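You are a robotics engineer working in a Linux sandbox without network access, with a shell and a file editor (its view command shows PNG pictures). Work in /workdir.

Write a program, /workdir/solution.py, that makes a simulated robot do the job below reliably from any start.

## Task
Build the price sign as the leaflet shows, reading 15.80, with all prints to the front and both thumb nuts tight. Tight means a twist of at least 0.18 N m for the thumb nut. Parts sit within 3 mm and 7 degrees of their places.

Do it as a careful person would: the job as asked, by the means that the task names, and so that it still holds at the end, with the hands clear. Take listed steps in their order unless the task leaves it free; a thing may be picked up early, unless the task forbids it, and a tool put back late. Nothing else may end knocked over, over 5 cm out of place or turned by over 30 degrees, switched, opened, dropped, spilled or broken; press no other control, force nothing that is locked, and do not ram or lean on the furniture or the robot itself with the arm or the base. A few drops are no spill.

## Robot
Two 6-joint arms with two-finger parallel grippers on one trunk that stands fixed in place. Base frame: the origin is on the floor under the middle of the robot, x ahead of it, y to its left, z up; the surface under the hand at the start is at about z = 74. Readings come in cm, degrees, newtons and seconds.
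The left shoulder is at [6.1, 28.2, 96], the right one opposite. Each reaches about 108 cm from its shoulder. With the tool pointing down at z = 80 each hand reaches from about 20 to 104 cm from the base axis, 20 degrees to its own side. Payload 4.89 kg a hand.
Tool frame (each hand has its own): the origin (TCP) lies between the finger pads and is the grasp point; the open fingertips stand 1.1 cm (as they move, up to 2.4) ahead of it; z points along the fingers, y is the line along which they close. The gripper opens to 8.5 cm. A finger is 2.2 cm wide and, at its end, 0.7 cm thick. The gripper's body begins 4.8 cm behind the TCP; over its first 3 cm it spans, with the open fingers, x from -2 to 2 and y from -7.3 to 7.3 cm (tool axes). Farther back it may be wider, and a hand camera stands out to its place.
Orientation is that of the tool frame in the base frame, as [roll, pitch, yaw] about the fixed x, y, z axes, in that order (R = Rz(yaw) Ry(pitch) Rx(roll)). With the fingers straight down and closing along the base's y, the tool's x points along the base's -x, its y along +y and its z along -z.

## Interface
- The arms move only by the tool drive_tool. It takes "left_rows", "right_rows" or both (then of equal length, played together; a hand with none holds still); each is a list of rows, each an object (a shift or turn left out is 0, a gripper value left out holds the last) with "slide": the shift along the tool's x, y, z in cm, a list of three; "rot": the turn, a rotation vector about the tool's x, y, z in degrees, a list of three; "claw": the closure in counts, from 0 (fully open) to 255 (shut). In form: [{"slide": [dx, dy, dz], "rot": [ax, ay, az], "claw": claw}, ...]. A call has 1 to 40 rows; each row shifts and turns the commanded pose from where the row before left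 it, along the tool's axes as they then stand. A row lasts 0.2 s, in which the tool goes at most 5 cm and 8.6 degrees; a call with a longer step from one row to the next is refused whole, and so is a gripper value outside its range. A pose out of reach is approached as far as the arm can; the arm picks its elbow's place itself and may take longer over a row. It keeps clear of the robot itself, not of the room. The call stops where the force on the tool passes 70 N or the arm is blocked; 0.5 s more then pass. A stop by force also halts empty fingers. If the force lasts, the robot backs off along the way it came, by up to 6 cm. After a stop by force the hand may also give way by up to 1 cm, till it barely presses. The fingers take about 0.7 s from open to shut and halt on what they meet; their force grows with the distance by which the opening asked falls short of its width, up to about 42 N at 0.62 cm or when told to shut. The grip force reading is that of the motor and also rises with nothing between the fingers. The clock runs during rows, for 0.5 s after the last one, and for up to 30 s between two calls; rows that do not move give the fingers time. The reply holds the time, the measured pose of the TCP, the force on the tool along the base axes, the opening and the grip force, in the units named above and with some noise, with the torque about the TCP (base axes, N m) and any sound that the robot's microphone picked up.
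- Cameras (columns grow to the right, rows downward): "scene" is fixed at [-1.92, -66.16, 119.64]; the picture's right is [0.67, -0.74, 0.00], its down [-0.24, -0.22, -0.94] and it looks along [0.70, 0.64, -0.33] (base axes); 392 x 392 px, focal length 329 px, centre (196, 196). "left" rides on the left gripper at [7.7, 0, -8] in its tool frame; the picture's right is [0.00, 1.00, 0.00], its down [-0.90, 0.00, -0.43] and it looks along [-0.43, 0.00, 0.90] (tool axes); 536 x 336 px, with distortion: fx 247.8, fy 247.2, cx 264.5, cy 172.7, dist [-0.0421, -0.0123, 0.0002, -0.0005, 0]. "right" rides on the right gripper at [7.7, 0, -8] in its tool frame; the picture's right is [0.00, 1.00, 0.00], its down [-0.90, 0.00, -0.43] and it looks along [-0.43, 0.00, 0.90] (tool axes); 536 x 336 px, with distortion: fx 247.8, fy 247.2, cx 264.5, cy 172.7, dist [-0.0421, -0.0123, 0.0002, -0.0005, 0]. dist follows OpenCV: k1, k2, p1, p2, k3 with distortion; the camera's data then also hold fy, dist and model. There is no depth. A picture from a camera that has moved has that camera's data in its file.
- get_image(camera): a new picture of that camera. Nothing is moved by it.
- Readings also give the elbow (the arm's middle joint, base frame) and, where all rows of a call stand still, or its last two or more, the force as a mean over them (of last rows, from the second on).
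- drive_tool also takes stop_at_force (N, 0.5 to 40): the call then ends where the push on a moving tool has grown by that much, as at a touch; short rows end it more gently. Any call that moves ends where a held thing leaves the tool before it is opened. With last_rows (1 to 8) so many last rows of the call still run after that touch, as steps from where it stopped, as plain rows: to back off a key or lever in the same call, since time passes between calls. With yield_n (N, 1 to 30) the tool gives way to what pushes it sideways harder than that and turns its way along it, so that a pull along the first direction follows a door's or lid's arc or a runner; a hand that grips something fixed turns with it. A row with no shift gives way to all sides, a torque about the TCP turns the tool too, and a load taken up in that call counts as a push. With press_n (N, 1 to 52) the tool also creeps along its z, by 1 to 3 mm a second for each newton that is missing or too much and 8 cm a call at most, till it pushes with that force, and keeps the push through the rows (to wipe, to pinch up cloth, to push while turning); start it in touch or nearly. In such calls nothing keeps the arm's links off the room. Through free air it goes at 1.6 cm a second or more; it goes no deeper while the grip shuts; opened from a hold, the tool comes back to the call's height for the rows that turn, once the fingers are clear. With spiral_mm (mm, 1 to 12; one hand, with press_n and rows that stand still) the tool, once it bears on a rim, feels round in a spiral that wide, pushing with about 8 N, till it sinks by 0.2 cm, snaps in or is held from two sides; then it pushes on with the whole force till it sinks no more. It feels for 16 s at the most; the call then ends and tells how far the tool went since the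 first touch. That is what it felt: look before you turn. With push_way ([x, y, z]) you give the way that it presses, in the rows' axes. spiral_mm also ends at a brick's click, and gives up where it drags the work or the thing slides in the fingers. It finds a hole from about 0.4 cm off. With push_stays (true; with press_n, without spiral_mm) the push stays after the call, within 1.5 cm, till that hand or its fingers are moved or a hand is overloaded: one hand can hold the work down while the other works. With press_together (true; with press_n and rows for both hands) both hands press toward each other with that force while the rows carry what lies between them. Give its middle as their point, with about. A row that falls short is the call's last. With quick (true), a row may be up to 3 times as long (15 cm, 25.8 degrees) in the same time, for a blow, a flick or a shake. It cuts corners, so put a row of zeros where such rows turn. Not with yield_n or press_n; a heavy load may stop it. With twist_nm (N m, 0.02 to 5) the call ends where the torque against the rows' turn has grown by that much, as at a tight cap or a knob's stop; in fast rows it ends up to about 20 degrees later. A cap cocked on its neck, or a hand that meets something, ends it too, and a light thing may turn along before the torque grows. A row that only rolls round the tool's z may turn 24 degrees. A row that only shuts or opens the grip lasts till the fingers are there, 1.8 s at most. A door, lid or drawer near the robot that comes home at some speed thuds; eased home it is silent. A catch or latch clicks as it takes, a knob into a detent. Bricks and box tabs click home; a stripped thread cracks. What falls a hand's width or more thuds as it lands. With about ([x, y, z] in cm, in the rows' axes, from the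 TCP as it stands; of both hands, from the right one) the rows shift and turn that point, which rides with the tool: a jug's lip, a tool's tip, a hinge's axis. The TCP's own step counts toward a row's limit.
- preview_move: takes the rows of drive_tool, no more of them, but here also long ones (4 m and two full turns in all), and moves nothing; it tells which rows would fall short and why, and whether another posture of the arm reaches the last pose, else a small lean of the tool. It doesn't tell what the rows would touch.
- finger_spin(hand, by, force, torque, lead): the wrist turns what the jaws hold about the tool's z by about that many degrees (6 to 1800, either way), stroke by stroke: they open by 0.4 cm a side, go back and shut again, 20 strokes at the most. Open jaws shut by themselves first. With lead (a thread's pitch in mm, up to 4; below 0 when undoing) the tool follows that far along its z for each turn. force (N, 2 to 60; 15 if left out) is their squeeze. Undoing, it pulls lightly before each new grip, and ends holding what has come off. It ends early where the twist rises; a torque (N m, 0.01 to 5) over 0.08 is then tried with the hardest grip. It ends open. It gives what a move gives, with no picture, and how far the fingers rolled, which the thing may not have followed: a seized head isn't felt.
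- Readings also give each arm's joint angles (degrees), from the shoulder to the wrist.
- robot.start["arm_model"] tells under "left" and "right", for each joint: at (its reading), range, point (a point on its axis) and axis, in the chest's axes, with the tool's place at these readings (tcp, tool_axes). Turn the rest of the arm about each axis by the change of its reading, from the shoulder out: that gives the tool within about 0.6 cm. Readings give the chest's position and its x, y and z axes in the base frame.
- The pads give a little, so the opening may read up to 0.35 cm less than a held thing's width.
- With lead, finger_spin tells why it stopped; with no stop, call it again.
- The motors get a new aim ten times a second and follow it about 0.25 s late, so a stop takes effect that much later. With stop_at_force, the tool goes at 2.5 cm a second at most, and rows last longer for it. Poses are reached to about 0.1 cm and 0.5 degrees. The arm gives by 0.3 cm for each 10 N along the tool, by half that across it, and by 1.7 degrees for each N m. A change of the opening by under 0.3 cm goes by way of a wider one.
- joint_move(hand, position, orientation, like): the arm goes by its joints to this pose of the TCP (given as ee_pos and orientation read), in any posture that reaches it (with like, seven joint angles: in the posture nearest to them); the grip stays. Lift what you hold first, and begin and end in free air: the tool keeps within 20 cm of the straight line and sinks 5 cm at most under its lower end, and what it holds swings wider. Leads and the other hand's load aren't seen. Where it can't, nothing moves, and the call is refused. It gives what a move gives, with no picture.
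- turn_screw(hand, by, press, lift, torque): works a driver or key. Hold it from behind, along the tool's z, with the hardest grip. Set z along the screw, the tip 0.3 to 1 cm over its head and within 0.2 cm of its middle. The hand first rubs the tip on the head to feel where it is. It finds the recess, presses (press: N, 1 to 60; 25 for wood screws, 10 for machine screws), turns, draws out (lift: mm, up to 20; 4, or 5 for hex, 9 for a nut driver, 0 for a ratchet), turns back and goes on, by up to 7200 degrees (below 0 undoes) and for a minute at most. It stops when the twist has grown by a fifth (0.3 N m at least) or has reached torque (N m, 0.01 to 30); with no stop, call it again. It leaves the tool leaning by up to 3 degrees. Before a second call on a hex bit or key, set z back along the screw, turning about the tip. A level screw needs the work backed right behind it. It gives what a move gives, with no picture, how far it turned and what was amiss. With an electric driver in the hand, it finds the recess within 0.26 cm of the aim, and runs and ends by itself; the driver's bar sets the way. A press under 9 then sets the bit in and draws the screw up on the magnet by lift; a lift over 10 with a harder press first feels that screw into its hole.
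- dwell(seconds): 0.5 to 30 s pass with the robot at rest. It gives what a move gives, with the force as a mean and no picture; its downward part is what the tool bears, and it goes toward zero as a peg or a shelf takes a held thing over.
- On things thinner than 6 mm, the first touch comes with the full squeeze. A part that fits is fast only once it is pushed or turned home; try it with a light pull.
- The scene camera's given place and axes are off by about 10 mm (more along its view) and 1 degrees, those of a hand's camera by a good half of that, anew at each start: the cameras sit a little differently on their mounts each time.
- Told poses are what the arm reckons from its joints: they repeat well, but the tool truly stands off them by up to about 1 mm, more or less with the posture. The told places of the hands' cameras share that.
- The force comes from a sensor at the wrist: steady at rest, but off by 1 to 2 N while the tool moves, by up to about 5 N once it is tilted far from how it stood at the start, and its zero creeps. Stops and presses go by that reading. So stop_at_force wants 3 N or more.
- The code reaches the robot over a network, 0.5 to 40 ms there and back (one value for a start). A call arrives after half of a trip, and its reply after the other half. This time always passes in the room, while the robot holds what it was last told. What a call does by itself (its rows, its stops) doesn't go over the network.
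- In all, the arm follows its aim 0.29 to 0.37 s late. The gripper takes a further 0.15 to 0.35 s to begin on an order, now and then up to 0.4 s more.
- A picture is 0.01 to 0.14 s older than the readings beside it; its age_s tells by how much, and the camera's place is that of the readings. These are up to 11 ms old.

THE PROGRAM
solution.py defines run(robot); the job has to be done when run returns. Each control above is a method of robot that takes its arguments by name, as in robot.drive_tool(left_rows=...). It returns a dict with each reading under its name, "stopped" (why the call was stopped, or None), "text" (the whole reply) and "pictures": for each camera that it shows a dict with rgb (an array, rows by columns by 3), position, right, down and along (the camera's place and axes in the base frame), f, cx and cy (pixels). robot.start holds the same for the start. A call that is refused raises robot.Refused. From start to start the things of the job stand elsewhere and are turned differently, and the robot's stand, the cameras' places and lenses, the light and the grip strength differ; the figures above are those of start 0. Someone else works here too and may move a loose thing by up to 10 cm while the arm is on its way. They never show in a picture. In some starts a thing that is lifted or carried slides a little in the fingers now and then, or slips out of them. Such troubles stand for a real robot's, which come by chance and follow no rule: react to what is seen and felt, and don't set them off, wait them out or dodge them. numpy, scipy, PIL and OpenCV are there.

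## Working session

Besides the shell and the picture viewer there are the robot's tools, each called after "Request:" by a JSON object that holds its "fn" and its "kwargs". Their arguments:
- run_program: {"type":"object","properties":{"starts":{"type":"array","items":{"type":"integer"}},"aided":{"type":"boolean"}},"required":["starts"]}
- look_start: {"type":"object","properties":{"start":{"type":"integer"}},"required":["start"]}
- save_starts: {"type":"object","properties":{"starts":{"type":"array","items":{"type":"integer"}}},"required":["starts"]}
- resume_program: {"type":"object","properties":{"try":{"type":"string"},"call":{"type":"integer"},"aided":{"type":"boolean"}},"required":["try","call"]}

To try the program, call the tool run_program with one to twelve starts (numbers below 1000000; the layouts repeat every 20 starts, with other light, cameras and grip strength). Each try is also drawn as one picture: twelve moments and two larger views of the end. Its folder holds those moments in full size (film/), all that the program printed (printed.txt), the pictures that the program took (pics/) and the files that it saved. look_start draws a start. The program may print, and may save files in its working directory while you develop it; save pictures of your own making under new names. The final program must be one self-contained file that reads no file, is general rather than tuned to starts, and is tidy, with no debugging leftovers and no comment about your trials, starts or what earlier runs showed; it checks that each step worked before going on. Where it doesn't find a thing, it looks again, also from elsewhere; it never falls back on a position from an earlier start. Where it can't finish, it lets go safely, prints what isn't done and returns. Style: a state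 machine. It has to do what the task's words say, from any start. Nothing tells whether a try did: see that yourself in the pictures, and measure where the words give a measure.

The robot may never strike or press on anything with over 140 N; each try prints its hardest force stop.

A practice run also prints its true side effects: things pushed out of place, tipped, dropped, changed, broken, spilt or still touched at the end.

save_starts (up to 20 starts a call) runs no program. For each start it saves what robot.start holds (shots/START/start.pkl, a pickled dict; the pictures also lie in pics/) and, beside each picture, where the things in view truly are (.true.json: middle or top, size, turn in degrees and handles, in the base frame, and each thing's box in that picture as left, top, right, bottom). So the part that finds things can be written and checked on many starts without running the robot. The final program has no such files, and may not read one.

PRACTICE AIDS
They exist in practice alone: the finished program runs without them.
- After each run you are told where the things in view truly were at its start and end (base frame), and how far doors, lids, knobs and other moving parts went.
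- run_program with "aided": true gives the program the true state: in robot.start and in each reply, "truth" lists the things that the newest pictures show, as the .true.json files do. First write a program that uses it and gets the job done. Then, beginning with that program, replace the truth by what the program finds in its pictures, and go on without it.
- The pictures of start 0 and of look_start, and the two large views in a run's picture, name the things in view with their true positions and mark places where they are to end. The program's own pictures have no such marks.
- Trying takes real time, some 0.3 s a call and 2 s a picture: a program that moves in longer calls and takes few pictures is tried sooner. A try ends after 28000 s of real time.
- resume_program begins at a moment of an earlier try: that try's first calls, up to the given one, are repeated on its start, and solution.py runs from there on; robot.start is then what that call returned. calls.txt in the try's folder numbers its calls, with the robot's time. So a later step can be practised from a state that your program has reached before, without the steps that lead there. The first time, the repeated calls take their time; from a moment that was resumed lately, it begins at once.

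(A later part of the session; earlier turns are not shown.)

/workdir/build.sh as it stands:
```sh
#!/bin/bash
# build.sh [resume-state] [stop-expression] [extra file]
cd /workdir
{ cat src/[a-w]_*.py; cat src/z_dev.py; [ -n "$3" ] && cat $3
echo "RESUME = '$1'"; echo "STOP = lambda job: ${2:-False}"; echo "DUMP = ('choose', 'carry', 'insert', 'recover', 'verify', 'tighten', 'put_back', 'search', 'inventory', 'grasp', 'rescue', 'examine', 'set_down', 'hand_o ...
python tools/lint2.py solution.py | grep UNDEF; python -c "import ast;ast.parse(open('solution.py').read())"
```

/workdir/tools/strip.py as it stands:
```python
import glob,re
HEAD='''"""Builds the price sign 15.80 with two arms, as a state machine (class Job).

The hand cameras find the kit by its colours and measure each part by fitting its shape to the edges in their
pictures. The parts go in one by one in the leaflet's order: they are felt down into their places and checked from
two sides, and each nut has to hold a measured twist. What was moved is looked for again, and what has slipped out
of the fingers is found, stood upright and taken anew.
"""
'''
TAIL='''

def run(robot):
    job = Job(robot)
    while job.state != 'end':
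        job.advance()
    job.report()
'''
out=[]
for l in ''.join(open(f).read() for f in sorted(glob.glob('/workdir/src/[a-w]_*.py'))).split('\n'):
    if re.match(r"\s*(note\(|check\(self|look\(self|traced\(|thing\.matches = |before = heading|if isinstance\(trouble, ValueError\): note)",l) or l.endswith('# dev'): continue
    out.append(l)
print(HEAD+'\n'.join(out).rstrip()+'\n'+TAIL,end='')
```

Request:
{"fn": "resume_program", "kwargs": {"try": "059_start250", "call": 262, "aided": true}}

```text
start 250: the program ran to its end; ended at 487 s after 71 calls; force stops 0; side effects: none; picture: runs/060_start250/film.png
truly, at the start (base frame, cm): sign base middle [64.0, -1.5, 76.2], turned -90.0 degrees; number one tile middle [45.7, 28.7, 78.3], turned -62.0 degrees; number five tile middle [61.7, 21.6, 78.3], turned -92.0 degrees; decimal point tile middle [48.8, 22.9, 78.3], turned -62.0 degrees; number eight tile middle [62.3, 41.4, 78.3], turned -92.0 degrees; number zero tile middle [42.6, 34.5, 78.3], turned -62.0 degrees; unit tile middle [62.2, 34.8, 78.3], turned -92.0 degrees; grooved post middle [51.1, -40.0, 84.0], turned -51.0 degrees; grooved post middle [55.5, -45.5, 84.0], turned 129.0 degrees; middle bar middle [49.1, 2.5, 74.7], turned 77.0 degrees; name board middle [75.3, -32.9, 78.4], turned -109.0 degrees; top rail middle [77.2, 4.0, 75.3], turned -102.0 degrees; offer star middle [81.1, 29.6, 79.2], turned -102.0 degrees; thumb nut middle [51.0, -30.8, 74.8], turned 173.0 degrees; thumb nut middle [55.7, -22.7, 74.8], turned 12.0 degrees; number six tile middle [39.5, 40.4, 78.3], turned -62.0 degrees
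truly, at the end (base frame, cm): sign base middle [64.0, -1.5, 76.2], turned -90.0 degrees; number one tile middle [63.9, 8.4, 79.1], turned -90.0 degrees; number five tile middle [64.0, 4.3, 79.1], turned -90.0 degrees; decimal point tile middle [63.9, 1.1, 79.1], turned -90.0 degrees; number eight tile middle [63.9, -2.1, 79.1], turned -90.0 degrees; number zero tile middle [42.6, 34.5, 78.3], turned -62.0 degrees; unit tile middle [62.2, 34.8, 78.3], turned -92.0 degrees; grooved post middle [51.1, -40.0, 84.0], turned -51.0 degrees; grooved post middle [55.5, -45.5, 84.0], turned 129.0 degrees; middle bar middle [49.1, 2.5, 74.7], turned 77.0 degrees; name board middle [75.3, -32.9, 78.4], turned -109.0 degrees; top rail middle [77.2, 4.0, 75.3], turned -102.0 degrees; offer star middle [81.1, 29.6, 79.2], turned -102.0 degrees; thumb nut middle [51.0, -30.8, 74.8], turned 173.0 degrees; thumb nut middle [55.7, -22.7, 74.8], turned 12.0 degrees; number three tile middle [61.9, 28.2, 78.3], turned -92.0 degrees
TRACED 272 . at [48.8 22.8 78.1] tilt 3 True err [0.05 0.14 0.19] tilt 0
Not done; still to be fitted: 0, unit, post, post, bar, board, rail, nut, nut, star
step 4 calls 333 pictures 18 real 72 own 5 clock 487.1
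```

```bash
cd /workdir && grep -v "HEARD\|trace \[" runs/060_start250/notes.txt | head -14 | cut -c1-150; ./build.sh '' False drops.py
```

```text
[262] 378s examine .
    merit 3 0.77
    orient [ 0.    0.   -0.2   0.58]
    TRACED 272 . at [48.8 22.8 78.1] tilt 3 True err [0.05 0.14 0.19] tilt 0
[272] 390s take_up .
    holder tile rack err -0.10 -0.05 0.19 yaw 2.0 tilt 0
[272] 390s approach .
    above ('left', 0, 0, 0) 0.91 0.39 0.74 err -0.28 -0.05 0.19 yaw 1.9 tilt 0
    own 0.72 [-0.25  0.    0.   -0.01 -0.    0.06]
[276] 399s grasp .
    gripped 0.79 22.0 [ 0.3  0.5 -0.3]
[284] 409s carry .
    confirm 0.94
    base 1.0 err 0.16 -0.02 0.00 yaw -0.1 tilt 0
```

Request:
{"fn": "run_program", "kwargs": {"starts": [253,254,255,256,257,258,259,280], "aided": true}}

```text
start 253: the program ran to its end; ended at 1561 s after 861 calls; force stops 0; side effects: none; picture: runs/061_start253/film.png
truly, at the start (base frame, cm): sign base middle [64.7, -3.9, 76.2], turned -97.0 degrees; number one tile middle [49.2, 30.3, 78.3], turned -81.0 degrees; number five tile middle [64.2, 23.9, 78.3], turned -109.0 degrees; decimal point tile middle [50.2, 23.7, 78.3], turned -81.0 degrees; number eight tile middle [70.6, 42.6, 78.3], turned -109.0 degrees; number zero tile middle [48.1, 36.8, 78.3], turned -81.0 degrees; unit tile middle [68.5, 36.4, 78.3], turned -109.0 degrees; grooved post middle [67.6, -38.7, 84.0], turned -107.0 degrees; grooved post middle [65.5, -45.4, 84.0], turned 73.0 degrees; middle bar middle [43.7, -0.5, 74.7], turned 48.0 degrees; name board middle [78.7, -33.4, 78.4], turned -106.0 degrees; top rail middle [78.3, -1.1, 75.3], turned 72.0 degrees; offer star middle [82.5, 26.1, 79.2], turned -91.0 degrees; thumb nut middle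 [48.5, -28.6, 74.8], turned -117.0 degrees; thumb nut middle [54.5, -13.7, 74.8], turned -97.0 degrees; number three tile middle [66.4, 30.1, 78.3], turned -109.0 degrees
truly, at the end (base frame, cm): sign base middle [64.7, -3.9, 76.2], turned -97.0 degrees; number one tile middle [65.8, 5.9, 79.1], turned -97.0 degrees; number five tile middle [65.4, 1.8, 79.1], turned -97.0 degrees; decimal point tile middle [65.0, -1.3, 79.1], turned -97.0 degrees; number eight tile middle [64.6, -4.4, 79.1], turned -97.0 degrees; number zero tile middle [64.1, -8.6, 79.1], turned -97.0 degrees; unit tile middle [63.6, -13.0, 79.1], turned -97.0 degrees; grooved post middle [66.3, 9.3, 84.8], turned -99.0 degrees; grooved post middle [63.1, -17.1, 84.8], turned 81.0 degrees; middle bar middle [64.8, -3.9, 83.5], turned 83.0 degrees; name board middle [64.7, -3.8, 87.8], turned -97.0 degrees; top rail middle [64.7, -3.9, 92.9], turned 83.0 degrees; offer star middle [64.5, -3.9, 97.2], turned -97.0 degrees; thumb nut middle [63.1, -17.0, 93.6], turned -100.0 degrees; thumb nut middle [66.3, 9.3, 93.6], turned -86.0 degrees; number six tile middle [47.1, 43.3, 78.3], turned -81.0 degrees
inventory: not found: tile rack
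read: the board rack is not where it was
HEARD 277 carry unit ['heard: thud']
DROP 277 unit
TRACED 296 unit at [ 63.6 -13.   79. ] tilt 1 True err [ 0.04 -0.01  0.12] tilt 0
find: the post rack is not where it was
HEARD 355 carry post ['heard: thud']
DROP 355 post
TRACED 374 post at [ 67.2 -30.4  83.2] tilt 0 True err [ 0.06  0.02 -0.  ] tilt 0
HEARD 637 carry nut ['heard: thud']
DROP 637 nut
TRACED 653 nut at [66.5 14.3 74.8] tilt 180 True err [ 0.03  0.04 -0.  ] tilt 180
TRACED 690 nut at [46.   4.6 74.8] tilt 0 True err [0.06 0.03 0.  ] tilt 0
DROP 742 nut
TRACED 761 nut at [ 50.6 -24.4  75.2] tilt 90 True err [-0.01 -0.03  0.01] tilt 90
TRACED 795 nut at [ 46.5 -27.9  74.8] tilt 0 True err [ 0.07 -0.03  0.  ] tilt 0
The sign is built, and both nuts are tight.
step 14 calls 861 pictures 173 real 1092 own 75 clock 1561.4

start 254: the program ran to its end; ended at 1715 s after 937 calls; force stops 0; side effects: none; picture: runs/061_start254/film.png
truly, at the start (base frame, cm): sign base middle [66.6, -0.2, 76.2], turned -90.0 degrees; number one tile middle [58.2, 28.8, 78.3], turned -85.0 degrees; number five tile middle [67.8, 25.7, 78.3], turned -87.0 degrees; decimal point tile middle [58.8, 22.2, 78.3], turned -85.0 degrees; number eight tile middle [66.7, 45.5, 78.3], turned -87.0 degrees; number zero tile middle [57.6, 35.4, 78.3], turned -85.0 degrees; unit tile middle [67.1, 38.9, 78.3], turned -87.0 degrees; grooved post middle [56.5, -37.2, 84.0], turned -103.0 degrees; grooved post middle [54.9, -44.0, 84.0], turned 77.0 degrees; middle bar middle [52.3, -6.0, 74.7], turned -121.0 degrees; name board middle [78.9, -31.7, 78.4], turned -82.0 degrees; top rail middle [78.4, -2.3, 75.3], turned -91.0 degrees; offer star middle [77.5, 29.2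, 79.2], turned -102.0 degrees; thumb nut middle [37.7, -17.6, 74.8], turned 50.0 degrees; thumb nut middle [69.2, -25.1, 74.8], turned 116.0 degrees; number six tile middle [57.1, 41.9, 78.3], turned -85.0 degrees
truly, at the end (base frame, cm): sign base middle [66.6, -0.2, 76.2], turned -90.0 degrees; number one tile middle [66.6, 9.6, 79.1], turned -90.0 degrees; number five tile middle [66.6, 5.6, 79.1], turned -90.0 degrees; decimal point tile middle [66.6, 2.4, 79.1], turned -90.0 degrees; number eight tile middle [66.6, -0.8, 79.1], turned -90.0 degrees; number zero tile middle [66.6, -4.9, 79.1], turned -90.0 degrees; unit tile middle [66.6, -9.5, 79.1], turned -90.0 degrees; grooved post middle [66.5, 13.1, 84.8], turned -92.0 degrees; grooved post middle [66.6, -13.5, 84.8], turned 88.0 degrees; middle bar middle [66.6, -0.2, 83.5], turned -90.0 degrees; name board middle [66.6, -0.1, 87.8], turned -90.0 degrees; top rail middle [66.6, -0.1, 92.9], turned -90.0 degrees; offer star middle [66.7, -0.2, 97.2], turned -90.0 degrees; thumb nut middle [66.6, -13.5, 93.6], turned 101.0 degrees; thumb nut middle [66.5, 13.1, 93.6], turned 155.0 degrees; number six tile middle [57.1, 41.9, 78.3], turned -85.0 degrees
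DROP 81 1
TRACED 100 1 at [61.9 21.2 77.5] tilt 0 True err [-0.06  0.04  0.02] tilt 0
TRACED 130 1 at [44.1 21.  77.5] tilt 0 True err [ 0.01 -0.03  0.02] tilt 0
EVENT 144 carry 1 carried: 1 held err -0.04 0.03 -0.26 yaw -0.1 tilt 0 [86.0, 93.1] open 0.87
DROP 178 5
TRACED 197 5 at [64.8 19.5 74.4] tilt 90 False err [ 0.    0.08 -0.  ] tilt 90
TRACED 227 5 at [44.1 14.9 77.5] tilt 0 True err [-0.04  0.07  0.  ] tilt 0
carry: the part slipped out of the fingers
TRACED 258 5 at [53.4 17.8 75.7] tilt 90 True err [0.01 0.01 0.02] tilt 90
TRACED 290 5 at [44.  14.9 77.5] tilt 0 True err [0.02 0.08 0.02] tilt 0
EVENT 305 carry 5 carried: 5 held err -0.12 0.00 -0.43 yaw -1.0 tilt 2 [85.7, 92.8] open 0.87
EVENT 314 insert 5 inserted: 5 held err -0.16 0.00 0.00 yaw -0.5 tilt 2 [75.6, 82.7] open 0.87
EVENT 345 insert 5 inserted: 5 held err -0.20 0.04 0.10 yaw -0.3 tilt 3 [75.6, 82.8] open 0.92
EVENT 403 carry 8 carried: 8 held err -0.08 -0.01 -0.31 yaw 0.3 tilt 2 [86.0, 93.1] open 0.87
HEARD 528 carry post ['heard: thud']
carry: the part slipped out of the fingers
TRACED 547 post at [ 61.3 -27.4  83.2] tilt 0 True err [ 0.02 -0.04  0.  ] tilt 0
HEARD 597 carry bar ['heard: thud']
DROP 597 bar
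TRACED 616 bar at [52.2 -6.  74.6] tilt 0 True err [-0.01 -0.05  0.06] tilt 0
HEARD 629 carry bar ['heard: thud']
carry: the part slipped out of the fingers
TRACED 648 bar at [49.7 -0.4 74.6] tilt 0 True err [-0.02  0.02  0.06] tilt 0
carry: the base is not where it was
The sign is built, and both nuts are tight.
step 14 calls 937 pictures 189 real 1191 own 69 clock 1714.8

start 255: the program ran to its end; ended at 1393 s after 766 calls; force stops 0; side effects: none; picture: runs/061_start255/film.png
truly, at the start (base frame, cm): sign base middle [57.1, 7.7, 76.2], turned -81.0 degrees; number one tile middle [36.9, 29.4, 78.3], turned -112.0 degrees; number five tile middle [64.0, 33.4, 78.3], turned -92.0 degrees; decimal point tile middle [34.4, 23.2, 78.3], turned -112.0 degrees; number eight tile middle [64.8, 53.2, 78.3], turned -92.0 degrees; number zero tile middle [39.4, 35.5, 78.3], turned -112.0 degrees; unit tile middle [64.6, 46.6, 78.3], turned -92.0 degrees; grooved post middle [47.9, -29.2, 84.0], turned -53.0 degrees; grooved post middle [52.1, -34.8, 84.0], turned 127.0 degrees; middle bar middle [36.5, 3.5, 74.7], turned -84.0 degrees; name board middle [73.1, -24.6, 78.4], turned -71.0 degrees; top rail middle [73.4, 8.1, 75.3], turned 66.0 degrees; offer star middle [77.6, 37.6, 79.2], turned -75.0 degrees; thumb nut middle [43.0, -1.3, 74.8], turned -33.0 degrees; thumb nut middle [53.9, -11.9, 74.8], turned -166.0 degrees; number six tile middle [41.8, 41.6, 78.3], turned -112.0 degrees
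truly, at the end (base frame, cm): sign base middle [57.1, 7.7, 76.2], turned -81.0 degrees; number one tile middle [55.5, 17.4, 79.1], turned -81.0 degrees; number five tile middle [56.2, 13.4, 79.1], turned -81.0 degrees; decimal point tile middle [56.6, 10.2, 79.1], turned -81.0 degrees; number eight tile middle [57.1, 7.0, 79.1], turned -81.0 degrees; number zero tile middle [57.8, 3.0, 79.1], turned -81.0 degrees; unit tile middle [58.5, -1.4, 79.1], turned -81.0 degrees; grooved post middle [55.0, 20.8, 84.8], turned -83.0 degrees; grooved post middle [59.1, -5.4, 84.8], turned 97.0 degrees; middle bar middle [57.1, 7.6, 83.5], turned -81.0 degrees; name board middle [57.0, 7.7, 87.8], turned -81.0 degrees; top rail middle [57.1, 7.6, 92.9], turned -81.0 degrees; offer star middle [57.0, 7.6, 97.2], turned -81.0 degrees; thumb nut middle [55.0, 20.8, 93.6], turned -96.0 degrees; thumb nut middle [59.1, -5.4, 93.6], turned -149.0 degrees; number six tile middle [41.8, 41.6, 78.3], turned -112.0 degrees
DROP 295 post
TRACED 334 post at [ 55.6 -21.   83.2] tilt 0 True err [ 0.01 -0.02  0.  ] tilt 0
HEARD 384 carry bar ['heard: thud']
DROP 384 bar
TRACED 403 bar at [45.2  5.3 74.6] tilt 0 True err [ 0.17 -0.01  0.06] tilt 0
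DROP 599 rail
TRACED 618 rail at [73.5  8.  75.3] tilt 0 True err [0.14 0.09 0.03] tilt 0
EVENT 673 carry nut carried: nut held err 0.04 0.06 -0.03 yaw 0.0 tilt 2 [97.7, 99.4] open 2.56
EVENT 731 verify nut verify: nut  err 0.25 0.27 0.00 yaw 0.0 tilt 0 [92.8, 94.4] open 4.0
The sign is built, and both nuts are tight.
step 14 calls 766 pictures 151 real 1011 own 48 clock 1392.6

start 256: the program ran to its end; ended at 1673 s after 884 calls; force stops 0; side effects: none; picture: runs/061_start256/film.png
truly, at the start (base frame, cm): sign base middle [63.5, 4.0, 76.2], turned -92.0 degrees; number one tile middle [38.9, 27.9, 78.3], turned -111.0 degrees; number five tile middle [60.8, 27.9, 78.3], turned -87.0 degrees; decimal point tile middle [36.6, 21.8, 78.3], turned -111.0 degrees; number eight tile middle [59.8, 47.6, 78.3], turned -87.0 degrees; number zero tile middle [41.2, 34.1, 78.3], turned -111.0 degrees; unit tile middle [60.2, 41.0, 78.3], turned -87.0 degrees; grooved post middle [48.6, -26.3, 84.0], turned -95.0 degrees; grooved post middle [48.0, -33.3, 84.0], turned 85.0 degrees; middle bar middle [43.3, 2.8, 74.7], turned 27.0 degrees; name board middle [66.6, -29.0, 78.4], turned -83.0 degrees; top rail middle [73.4, 10.5, 75.3], turned 94.0 degrees; offer star middle [74.1, 31.9, 79.2], turned -104.0 degrees; thumb nut middle [37.0, -7.7, 74.8], turned 57.0 degrees; thumb nut middle [47.2, -19.4, 74.8], turned 47.0 degrees; number three tile middle [60.5, 34.4, 78.3], turned -87.0 degrees
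truly, at the end (base frame, cm): sign base middle [63.5, 4.0, 76.2], turned -92.0 degrees; number one tile middle [63.9, 13.8, 79.1], turned -92.0 degrees; number five tile middle [63.7, 9.7, 79.1], turned -93.0 degrees; decimal point tile middle [63.6, 6.5, 79.1], turned -92.0 degrees; number eight tile middle [63.4, 3.4, 79.1], turned -92.0 degrees; number zero tile middle [63.2, -0.8, 79.1], turned -92.0 degrees; unit tile middle [63.1, -5.3, 79.1], turned -92.0 degrees; grooved post middle [64.0, 17.2, 84.8], turned -94.0 degrees; grooved post middle [62.9, -9.3, 84.8], turned 85.0 degrees; middle bar middle [63.4, 4.0, 83.5], turned -92.0 degrees; name board middle [63.4, 4.0, 87.8], turned -92.0 degrees; top rail middle [63.5, 4.0, 92.9], turned 88.0 degrees; offer star middle [63.6, 4.0, 97.2], turned -92.0 degrees; thumb nut middle [64.0, 17.2, 93.6], turned 86.0 degrees; thumb nut middle [62.9, -9.3, 93.6], turned 6.0 degrees; number six tile middle [43.6, 40.3, 78.3], turned -111.0 degrees
HEARD 164 carry 8 ['heard: thud']
DROP 164 8
TRACED 183 8 at [63.5  3.4 79. ] tilt 1 True err [-0.1  -0.    0.07] tilt 0
grasp: the fingers did not close on the bar
find: the bar is not where it was
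HEARD 415 carry bar ['heard: thud']
DROP 415 bar
TRACED 434 bar at [43.9  4.4 74.6] tilt 0 True err [-0.11  0.06  0.06] tilt 0
HEARD 593 carry rail ['heard: thud']
DROP 593 rail
TRACED 612 rail at [73.4 10.4 75.3] tilt 0 True err [-0.06 -0.01  0.03] tilt 0
TRACED 640 rail at [50.   9.  75.3] tilt 0 True err [-0.12  0.02  0.03] tilt 0
HEARD 693 carry nut ['heard: thud']
DROP 693 nut
TRACED 714 nut at [77.  11.7 74.8] tilt 180 True err [-0.1 -0.  -0. ] tilt 180
TRACED 745 nut at [44.2  5.8 75.1] tilt 89 True err [-0.14 -0.    0.08] tilt 90
TRACED 775 nut at [43.9  5.8 74.8] tilt 0 True err [-0.07  0.02  0.  ] tilt 0
The sign is built, and both nuts are tight.
step 14 calls 884 pictures 172 real 1173 own 72 clock 1672.9

start 257: the program ran to its end; ended at 1269 s after 666 calls; force stops 0; side effects: none; picture: runs/061_start257/film.png
truly, at the start (base frame, cm): sign base middle [47.5, 4.5, 76.2], turned 177.0 degrees; number one tile middle [51.1, 25.1, 78.3], turned -62.0 degrees; number five tile middle [69.0, 16.8, 78.3], turned -90.0 degrees; decimal point tile middle [54.2, 19.3, 78.3], turned -62.0 degrees; number eight tile middle [68.9, 36.6, 78.3], turned -90.0 degrees; number zero tile middle [48.1, 31.0, 78.3], turned -62.0 degrees; unit tile middle [69.0, 30.0, 78.3], turned -90.0 degrees; grooved post middle [58.6, -33.8, 84.0], turned -80.0 degrees; grooved post middle [59.8, -40.7, 84.0], turned 100.0 degrees; middle bar middle [43.7, -17.6, 74.7], turned 96.0 degrees; name board middle [82.8, -30.4, 78.4], turned -94.0 degrees; top rail middle [77.3, -1.8, 75.3], turned 62.0 degrees; offer star middle [79.1, 30.0, 79.2], turned -105.0 degrees; thumb nut middle [61.7, -20.8, 74.8], turned -107.0 degrees; thumb nut middle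 [65.0, -27.1, 74.8], turned -46.0 degrees; number six tile middle [45.0, 36.8, 78.3], turned -62.0 degrees
truly, at the end (base frame, cm): sign base middle [47.5, 4.5, 76.2], turned 177.0 degrees; number one tile middle [57.3, 4.0, 79.1], turned 177.0 degrees; number five tile middle [53.3, 4.3, 79.1], turned 177.0 degrees; decimal point tile middle [50.1, 4.4, 79.1], turned 177.0 degrees; number eight tile middle [46.9, 4.6, 79.1], turned 177.0 degrees; number zero tile middle [42.8, 4.7, 79.1], turned 177.0 degrees; unit tile middle [38.2, 4.9, 79.1], turned 177.0 degrees; grooved post middle [60.8, 3.9, 84.8], turned 175.0 degrees; grooved post middle [34.2, 5.1, 84.8], turned -5.0 degrees; middle bar middle [47.5, 4.5, 83.5], turned -2.0 degrees; name board middle [47.5, 4.5, 87.8], turned 178.0 degrees; top rail middle [47.6, 4.5, 92.9], turned -3.0 degrees; offer star middle [47.5, 4.3, 97.2], turned 177.0 degrees; thumb nut middle [60.8, 3.9, 93.6], turned -163.0 degrees; thumb nut middle [34.2, 5.1, 93.6], turned -107.0 degrees; number six tile middle [45.0, 36.8, 78.3], turned -62.0 degrees
HEARD 288 carry post ['heard: thud']
DROP 288 post
TRACED 307 post at [ 59.5 -18.9  83.2] tilt 0 True err [0.04 0.03 0.  ] tilt 0
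EVENT 318 grasp post lifted: post held err -0.00 0.02 -1.40 yaw -0.2 tilt 0 [76.5, 94.9] open 2.01
The sign is built, and both nuts are tight.
step 14 calls 666 pictures 131 real 933 own 29 clock 1269.0

start 258: the program ran to its end; ended at 1895 s after 1021 calls; force stops 0; side effects: none; picture: runs/061_start258/film.png
truly, at the start (base frame, cm): sign base middle [55.8, 0.8, 76.2], turned -97.0 degrees; number one tile middle [36.7, 24.8, 78.3], turned -90.0 degrees; number five tile middle [61.9, 30.0, 78.3], turned -96.0 degrees; decimal point tile middle [36.6, 18.2, 78.3], turned -90.0 degrees; number eight tile middle [63.9, 49.7, 78.3], turned -96.0 degrees; number zero tile middle [36.7, 31.4, 78.3], turned -90.0 degrees; unit tile middle [63.3, 43.1, 78.3], turned -96.0 degrees; grooved post middle [41.1, -30.2, 84.0], turned -114.0 degrees; grooved post middle [38.3, -36.6, 84.0], turned 66.0 degrees; middle bar middle [38.2, -8.5, 74.7], turned -89.0 degrees; name board middle [70.6, -19.3, 78.4], turned -114.0 degrees; top rail middle [71.3, 8.2, 75.3], turned -115.0 degrees; offer star middle [72.7, 31.4, 79.2], turned -109.0 degrees; thumb nut middle [45.4, -13.2, 74.8], turned 164.0 degrees; thumb nut middle [46.4, -18.8, 74.8], turned 150.0 degrees; number six tile middle [36.7, 38.0, 78.3], turned -90.0 degrees
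truly, at the end (base frame, cm): sign base middle [55.8, 0.8, 76.2], turned -97.0 degrees; number one tile middle [57.0, 10.5, 79.1], turned -97.0 degrees; number five tile middle [56.5, 6.5, 79.1], turned -97.0 degrees; decimal point tile middle [56.1, 3.4, 79.1], turned -97.0 degrees; number eight tile middle [55.7, 0.2, 79.1], turned -97.0 degrees; number zero tile middle [55.2, -3.9, 79.1], turned -97.0 degrees; unit tile middle [54.7, -8.4, 79.1], turned -97.0 degrees; grooved post middle [57.4, 13.9, 84.8], turned -99.0 degrees; grooved post middle [54.2, -12.4, 84.8], turned 81.0 degrees; middle bar middle [55.8, 0.8, 83.5], turned -97.0 degrees; name board middle [55.8, 0.8, 87.8], turned -97.0 degrees; top rail middle [55.8, 0.8, 92.9], turned 83.0 degrees; offer star middle [55.9, 0.7, 97.2], turned -97.0 degrees; thumb nut middle [54.2, -12.4, 93.6], turned -28.0 degrees; thumb nut middle [57.4, 13.9, 93.6], turned 14.0 degrees; number six tile middle [36.7, 38.0, 78.3], turned -90.0 degrees
0 held err -0.11 0.02 -0.27 yaw -0.4 tilt 0 [86.0, 93.0] open 0.89
DROP 257 post
TRACED 276 post at [ 40.5 -10.3  75. ] tilt 90 True err [-0.01  0.02  0.  ] tilt 90
EVENT 287 rescue post lifted: nut  err 0.71 0.60 0.20 yaw 0.0 tilt 42 [73.3, 76.8] open 2.0
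EVENT 287 rescue post lifted: nut  err -1.07 -1.04 0.00 yaw 0.0 tilt 0 [74.0, 75.6] open 2.0
set_down: the part slipped out of the fingers
TRACED 308 post at [ 48.8 -24.4  75. ] tilt 90 True err [ 0.02 -0.04  0.  ] tilt 90
EVENT 317 rescue post lifted: nut  err -5.77 -2.05 0.00 yaw 0.0 tilt 0 [74.0, 75.6] open 2.0
TRACED 337 post at [ 55.9 -36.1  83.2] tilt 0 True err [-0.02  0.04  0.  ] tilt 0
EVENT 465 insert bar inserted: bar held err -0.02 -0.03 -0.28 yaw -0.3 tilt 0 [82.8, 84.3] open 1.81
EVENT 596 grasp nut lifted: nut held err -0.02 -0.08 0.23 yaw 0.0 tilt 42 [76.3, 79.8] open 2.66
insert: the nut does not go in
EVENT 670 approach nut above: nut  err 0.04 -0.11 0.20 yaw 0.0 tilt 42 [73.3, 76.8] open 4.96
EVENT 676 grasp nut lifted: nut held err 0.05 -0.07 0.24 yaw 0.0 tilt 42 [76.2, 79.7] open 2.59
insert: the nut does not go in
EVENT 745 approach nut above: nut  err 0.03 -0.12 0.20 yaw 0.0 tilt 42 [73.3, 76.8] open 4.96
EVENT 751 grasp nut lifted: nut held err -0.01 -0.11 0.28 yaw 0.0 tilt 44 [76.3, 79.9] open 2.55
EVENT 779 insert nut inserted: nut held err -0.06 0.03 0.50 yaw 0.0 tilt 90 [92.3, 95.9] open 1.59
insert: the nut does not go in
find: the nut is not where it was
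EVENT 828 grasp nut lifted: nut  err -0.89 6.26 0.40 yaw 0.0 tilt 90 [73.5, 76.9] open 2.41
find: the nut is not where it was
grasp: the fingers did not close on the nut
find: the nut is not where it was
TRACED 925 nut at [ 45.5 -12.1  75.2] tilt 90 True err [-0.03  0.07  0.  ] tilt 90
EVENT 933 rescue nut lifted: nut  err -25.39 -12.95 -13.40 yaw 0.0 tilt 90 [78.5, 81.9] open 2.41
EVENT 938 set_down nut set: nut  err -19.71 1.57 -18.80 yaw 0.0 tilt 1 [74.0, 75.6] open 2.41
TRACED 952 nut at [41.   2.9 74.8] tilt 0 True err [-0.01  0.11  0.  ] tilt 0
EVENT 965 grasp nut lifted: nut  err -19.64 1.65 -15.80 yaw 0.0 tilt 0 [77.0, 78.6] open 2.55
EVENT 968 carry nut carried: nut  err -18.79 -18.93 4.80 yaw 0.0 tilt 0 [97.6, 99.2] open 2.55
EVENT 972 insert nut inserted: nut  err -18.80 -18.79 0.60 yaw 0.0 tilt 0 [93.4, 95.0] open 2.55
EVENT 988 verify nut verify: nut  err 0.18 -0.31 0.00 yaw 0.0 tilt 0 [92.8, 94.4] open 4.0
The sign is built, and both nuts are tight.
step 14 calls 1021 pictures 193 real 1523 own 55 clock 1895.5

start 259: the program ran to its end; ended at 3094 s after 2080 calls; force stops 0; side effects: ob bar1 was pushed out of place; picture: runs/061_start259/film.png
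truly, at the start (base frame, cm): sign base middle [60.3, 0.9, 76.2], turned -87.0 degrees; number one tile middle [49.9, 30.3, 78.3], turned -114.0 degrees; number five tile middle [65.7, 22.5, 78.3], turned -85.0 degrees; decimal point tile middle [47.3, 24.3, 78.3], turned -114.0 degrees; number eight tile middle [63.8, 42.2, 78.3], turned -85.0 degrees; number zero tile middle [52.6, 36.4, 78.3], turned -114.0 degrees; unit tile middle [64.5, 35.6, 78.3], turned -85.0 degrees; grooved post middle [55.2, -38.0, 84.0], turned -116.0 degrees; grooved post middle [52.1, -44.2, 84.0], turned 64.0 degrees; middle bar middle [37.5, -8.4, 74.7], turned -17.0 degrees; name board middle [73.7, -33.9, 78.4], turned -97.0 degrees; top rail middle [72.0, -0.7, 75.3], turned -95.0 degrees; offer star middle [73.3, 31.6, 79.2], turned -105.0 degrees; thumb nut middle [35.3, -22.6, 74.8], turned 26.0 degrees; thumb nut middle [41.8, -20.2, 74.8], turned -69.0 degrees; number six tile middle [55.2, 42.4, 78.3], turned -114.0 degrees
truly, at the end (base frame, cm): sign base middle [60.3, 0.9, 76.2], turned -87.0 degrees; number one tile middle [59.8, 10.8, 79.1], turned -87.0 degrees; number five tile middle [59.9, 6.7, 79.1], turned -88.0 degrees; decimal point tile middle [60.1, 3.5, 79.1], turned -87.0 degrees; number eight tile middle [60.3, 0.3, 79.1], turned -87.0 degrees; number zero tile middle [60.5, -3.8, 79.1], turned -87.0 degrees; unit tile middle [60.7, -8.3, 79.1], turned -87.0 degrees; grooved post middle [59.7, 14.2, 84.8], turned -87.0 degrees; grooved post middle [60.9, -12.4, 84.8], turned 93.0 degrees; middle bar middle [60.3, 0.9, 83.5], turned 93.0 degrees; name board middle [43.3, -1.5, 75.0], turned 179.0 degrees; top rail middle [72.0, -0.7, 75.3], turned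 -95.0 degrees; offer star middle [73.3, 31.6, 79.2], turned -105.0 degrees; thumb nut middle [35.3, -22.6, 74.8], turned 26.0 degrees; thumb nut middle [41.8, -20.2, 74.8], turned -69.0 degrees; number six tile middle [55.2, 42.4, 78.3], turned -114.0 degrees
the post was not found
examine: the post was not found
examine: the post was not found
examine: the post was not found
examine: the post was not found
examine: the post was not found
TRACED 751 post at [ 46.  -55.   79.5] tilt 66 True err [ 0.22  0.09 -1.71] tilt 72
rescue: the fingers did not close on the post
TRACED 805 post at [ 49.1 -65.1  74.8] tilt 91 True err [-3.25 10.73  2.95] tilt 73
rescue: the right arm was stopped: stopped in row 2 (right hand): the force on the tool changed by as much as was asked; the commanded pose now lies on the row's line, as far along as the tool got
TRACED 874 post at [ 57.1 -60.1  76.1] tilt 93 True err [-11.22   5.71   1.72] tilt 73
rescue: the right arm was stopped: stopped in row 2 (right hand): the force on the tool changed by as much as was asked; the commanded pose now lies on the row's line, as far along as the tool got
TRACED 944 post at [ 57.  -60.3  75.7] tilt 91 True err [-11.06   5.86   2.11] tilt 73
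rescue: the right arm was stopped: stopped in row 2 (right hand): the force on the tool changed by as much as was asked; the commanded pose now lies on the row's line, as far along as the tool got
TRACED 993 post at [ 55.7 -70.8  75.3] tilt 89 True err [-9.84 16.36  2.51] tilt 73
rescue: the right arm was stopped: stopped in row 5 (right hand): the force on the tool changed by as much as was asked; the commanded pose now lies on the row's line, as far along as the tool got
TRACED 1060 post at [ 49.1 -65.3  75.9] tilt 85 True err [-3.23 10.92  1.93] tilt 73
rescue: the fingers did not close on the post
TRACED 1120 post at [ 44.8 -54.1  77.5] tilt 103 True err [ 1.05 -0.3   0.08] tilt 74
TRACED 1152 post at [ 40.4 -37.   75. ] tilt 90 True err [-0.03  0.07  0.  ] tilt 90
TRACED 1181 post at [40.9  6.  83.2] tilt 0 True err [-0.02  0.03  0.  ] tilt 0
DROP 1310 board
examine: the board was not found
examine: the board was not found
examine: the board was not found
examine: the right arm has no free way to [ 33. -48. 112.]
examine: the board was not found
examine: the board was not found
examine: the board was not found
examine: the board was not found
examine: the board was not found
examine: the board was not found
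examine: the right arm has no free way to [ 33. -48. 112.]
examine: the board was not found
examine: the board was not found
finish: the right arm has no free way to [ 33. -48. 112.]
Not done; still to be fitted: board, rail, nut, nut, star
step 9 calls 2080 pictures 514 real 2698 own 699 clock 3093.6

start 280: the program ran to its end; ended at 2841 s after 2173 calls; force stops 0; side effects: none; picture: runs/061_start280/film.png
truly, at the start (base frame, cm): sign base middle [70.8, -1.8, 76.2], turned -88.0 degrees; number one tile middle [55.7, 26.4, 78.3], turned -75.0 degrees; number five tile middle [73.9, 18.9, 78.3], turned -91.0 degrees; decimal point tile middle [57.5, 20.0, 78.3], turned -75.0 degrees; number eight tile middle [74.4, 38.6, 78.3], turned -91.0 degrees; number zero tile middle [54.0, 32.8, 78.3], turned -75.0 degrees; unit tile middle [74.3, 32.0, 78.3], turned -91.0 degrees; grooved post middle [65.4, -35.3, 84.0], turned -103.0 degrees; grooved post middle [63.9, -42.2, 84.0], turned 77.0 degrees; middle bar middle [54.1, -4.4, 74.7], turned 111.0 degrees; name board middle [84.3, -31.1, 78.4], turned -87.0 degrees; top rail middle [80.1, 5.6, 75.3], turned -88.0 degrees; offer star middle [86.4, 24.2, 79.2], turned -97.0 degrees; thumb nut middle [54.8, -20.9, 74.8], turned -142.0 degrees; thumb nut middle [76.8, -21.3, 74.8], turned -175.0 degrees; number six tile middle [52.2, 39.1, 78.3], turned -75.0 degrees
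truly, at the end (base frame, cm): sign base middle [70.8, -1.8, 76.2], turned -88.0 degrees; number one tile middle [70.4, 8.1, 79.1], turned -88.0 degrees; number five tile middle [70.5, 4.0, 79.1], turned -88.0 degrees; decimal point tile middle [70.6, 0.8, 79.1], turned -88.0 degrees; number eight tile middle [70.8, -2.4, 79.1], turned -88.0 degrees; number zero tile middle [70.9, -6.5, 79.1], turned -88.0 degrees; unit tile middle [71.1, -11.0, 79.1], turned -88.0 degrees; grooved post middle [70.2, 11.5, 84.8], turned -89.0 degrees; grooved post middle [71.3, -15.1, 84.8], turned 90.0 degrees; middle bar middle [70.8, -1.7, 83.5], turned 92.0 degrees; name board middle [70.8, -1.7, 87.8], turned -88.0 degrees; top rail middle [70.7, -1.7, 92.9], turned -88.0 degrees; offer star middle [73.3, 5.3, 79.7], turned -92.0 degrees; thumb nut middle [71.3, -15.1, 93.6], turned -26.0 degrees; thumb nut middle [70.2, 11.5, 93.6], turned -155.0 degrees; number three tile middle [74.1, 25.5, 78.3], turned -91.0 degrees
rd: thud']
DROP 597 rail
TRACED 616 rail at [80.1  5.6 75.3] tilt 0 True err [ 0.04 -0.02  0.03] tilt 0
TRACED 645 rail at [44.   3.  75.3] tilt 0 True err [ 0.   -0.07  0.03] tilt 0
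EVENT 691 approach nut above: nut  err -5.10 0.96 0.00 yaw 0.0 tilt 0 [74.0, 75.6] open 5.0
approach: the nut is not where it was
approach: the right hand has no free way to the nut
approach: the right hand has no free way to the nut
TRACED 728 nut at [ 71.6 -20.3  74.8] tilt 0 True err [ 0.07 -0.05  0.  ] tilt 0
rescue: the right arm was stopped: it fell short
TRACED 753 nut at [ 71.6 -20.3  74.8] tilt 0 True err [ 0.06 -0.03  0.  ] tilt 0
TRACED 781 nut at [53.  -6.  74.8] tilt 0 True err [-0.01 -0.01  0.  ] tilt 0
find: the nut is not where it was
EVENT 875 grasp nut lifted: nut held err -0.11 0.17 0.23 yaw 0.0 tilt 48 [76.3, 79.8] open 2.45
HEARD 877 carry nut ['heard: thud']
DROP 877 nut
TRACED 896 nut at [ 53.9 -40.4  74.8] tilt 180 True err [ 0.02 -0.04 -0.  ] tilt 180
TRACED 926 nut at [ 46.6 -32.7  75.2] tilt 88 True err [-0.02  0.04  0.01] tilt 90
TRACED 957 nut at [ 47.  -33.   74.8] tilt 0 True err [-0.05 -0.04  0.  ] tilt 0
HEARD 1008 carry star ['heard: thud']
DROP 1008 star
examine: the star was not found
examine: the star was not found
examine: the star was not found
examine: the star was not found
TRACED 1285 star at [ 70.7 -12.4  77.9] tilt 170 False err [ 2.56 17.68  1.76] tilt 23
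drag: no hand has a free way to the star
TRACED 1328 star at [73.3  5.3 79.7] tilt 22 True err [ 0.   -0.02  0.03] tilt 23
rescue: the left arm was stopped: stopped in row 5 (left hand): the force on the tool changed by as much as was asked; the commanded pose now lies on the row's line, as far along as the tool got
recover: the left arm has no free way to [ 31.  38. 112.]
recover: the left arm has no free way to [ 31.  38. 112.]
recover: the left arm has no free way to [ 31.  38. 112.]
recover: the left arm has no free way to [ 31.  38. 112.]
recover: the left arm has no free way to [ 31.  38. 112.]
TRACED 2157 star at [73.3  5.3 79.7] tilt 22 True err [ 0.    0.01 -0.01] tilt 23
rescue: the left arm was stopped: stopped in row 4 (left hand): the force on the tool changed by as much as was asked; the commanded pose now lies on the row's line, as far along as the tool got
recover: the left arm has no free way to [ 31.  38. 112.]
finish: the left arm has no free way to [ 31.  38. 112.]
Not done; still to be fitted: star
step 13 calls 2173 pictures 315 real 2863 own 701 clock 2840.7
```

```bash
cd /workdir && ls && wc -l src/*.py v/final_057.py && cat final.sh && diff -r v/src_057 src | head -200
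```

```text
build.sh
dazzle.py
drops.py
final.sh
lib0.py
pics
runs
shots
solution.py
src
start0
tools
v
x1.py
x2.py
x3.py
    82 src/a_geom.py
   177 src/b_vision.py
   197 src/c_fit.py
   101 src/d_parts.py
   405 src/e_arm.py
   123 src/f_map.py
   310 src/g_scene.py
   220 src/h_stray.py
   149 src/k_pinch.py
   645 src/m_job.py
   292 src/n_rescue.py
    28 src/p_end.py
   159 src/z_dev.py
  2672 v/final_057.py
  5560 total
#!/bin/bash
# final.sh: the program without the development lines -> solution.py
cd /workdir; python tools/strip.py > solution.py && python tools/lint2.py solution.py && python -c "import ast;ast.parse(open('solution.py').read())" && wc solution.py
diff -r v/src_057/e_arm.py src/e_arm.py
5c5
< ROOM = 1.5
---
> ROOM, TIGHT_ROOM = 1.5, 0.6
303c303
<     def route(self, goal, obstacles, then=()):
---
>     def route(self, goal, obstacles, then=(), margin=ROOM):
305c305
<         paths = chain(islice(self.arches(goal, obstacles), 3), islice(self.swings(goal, obstacles), 3))
---
>         paths = chain(islice(self.arches(goal, obstacles, margin), 3), islice(self.swings(goal, obstacles, margin), 3))
308c308
<     def arches(self, goal, obstacles):
---
>     def arches(self, goal, obstacles, margin):
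317,318c317,318
<         first = min(ROOM, self.room([start], obstacles, self.joints)[0] - 0.15)
<         last = min(ROOM, self.room([goal], obstacles, there[0])[0] - 0.15)
---
>         first = min(margin, self.room([start], obstacles, self.joints)[0] - 0.15)
>         last = min(margin, self.room([goal], obstacles, there[0])[0] - 0.15)
335c335
<             legs = [(line(start, high), first, 0), (across, ROOM, cruise), (line(over, goal), last, 0)]
---
>             legs = [(line(start, high), first, 0), (across, margin, cruise), (line(over, goal), last, 0)]
355c355
<     def swings(self, goal, obstacles):
---
>     def swings(self, goal, obstacles, margin):
360c360
<         enough = min(ROOM, self.room([self.aim], obstacles, self.joints)[0] - 0.15)
---
>         enough = min(margin, self.room([self.aim], obstacles, self.joints)[0] - 0.15)
391,392c391,392
<         for T in (goal, *others):
<             path = self.route(T, obstacles)
---
>         for margin, T in product((ROOM, TIGHT_ROOM), (goal, *others)):
>             path = self.route(T, obstacles, margin=margin)
diff -r v/src_057/g_scene.py src/g_scene.py
26a27
> SLOTS = {'tile rack': (26, RACK_FLOOR), 'board rack': (24, RACK_FLOOR), 'star rack': (9, RACK_FLOOR), 'base': (23, PLATE)}
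143a145,158
>     def square_up(self, part):
>         """If a flat part has come to stand in a slot, bring its pose in line with that and give the slot's holder.
>         Gripped askew, it would take the holder along."""
>         for holder in [t for t in self.things if t.kind in SLOTS]:
>             (length, floor), local = SLOTS[holder.kind], inv(holder.pose) @ part.pose
>             x, y, z = apply(inv(holder.pose), part.middle)
>             across = local[:3, 1] * np.sign(local[1, 1])
>             if abs(x) < length / 2 and abs(y) < 0.6 and across[1] > 0.98 \
>                     and lowest_point(part.solids, local) < floor + 0.8:
>                 spin = Rotation.from_rotvec(np.cross(across, (0, 1, 0))).as_matrix()
>                 part.pose = holder.pose @ frame((x, 0, z), spin) @ shift(-x, -y, -z) @ local
>                 return holder
>         return None
> 
146,148c161,165
<         but rather not where it was tried before."""
<         brink = Body([box('unknown', (0, self.front_edge + 3), both(200), (0, 100))], np.eye(4))
<         others, places = Obstacles(self.things + self.walls() + [brink], 0), []
---
>         but rather not where it was tried before. They keep to the kit's stretch, for other goods lie beyond it."""
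>         right_end = min(t.pose[1, 3] for t in self.things if not t.astray) - 10
>         limits = [Body([box('unknown', xs, ys, (0, 100))], np.eye(4))
>                   for xs, ys in (((0, self.front_edge + 3), both(200)), ((0, 200), (-200, right_end)))]
>         others, places = Obstacles(self.things + self.walls() + limits, 0), []
diff -r v/src_057/m_job.py src/m_job.py
394,395c394,395
<             if thing is self.part:
<                 thing.astray, self.lost = True, None
---
>             if self.part is thing or (self.part and self.part.carrier is thing and self.setbacks > 3):
>                 self.part.astray, self.lost = True, None
504,505c504,506
<         for aside in (7 * near, -7 * near, 0) if self.part.kind in ('bar', 'rail') else (0,):
<             path = arm.route(self.over(self.seat(self.grip.seat_yaw, 0, aside), self.how.hover), obstacles)
---
>         asides = (7 * near, -7 * near, 0) if self.part.kind in ('bar', 'rail') else (0,)
>         for margin, aside in product((ROOM, TIGHT_ROOM), asides):
>             path = arm.route(self.over(self.seat(self.grip.seat_yaw, 0, aside), self.how.hover), obstacles, (), margin)
diff -r v/src_057/n_rescue.py src/n_rescue.py
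70a71,72
>         holder = self.scene.square_up(part) if part.kind in PRINTED else None
>         note('holder', getattr(holder, 'kind', None), error(self, part))
78a81
>                 part.carrier = holder
```

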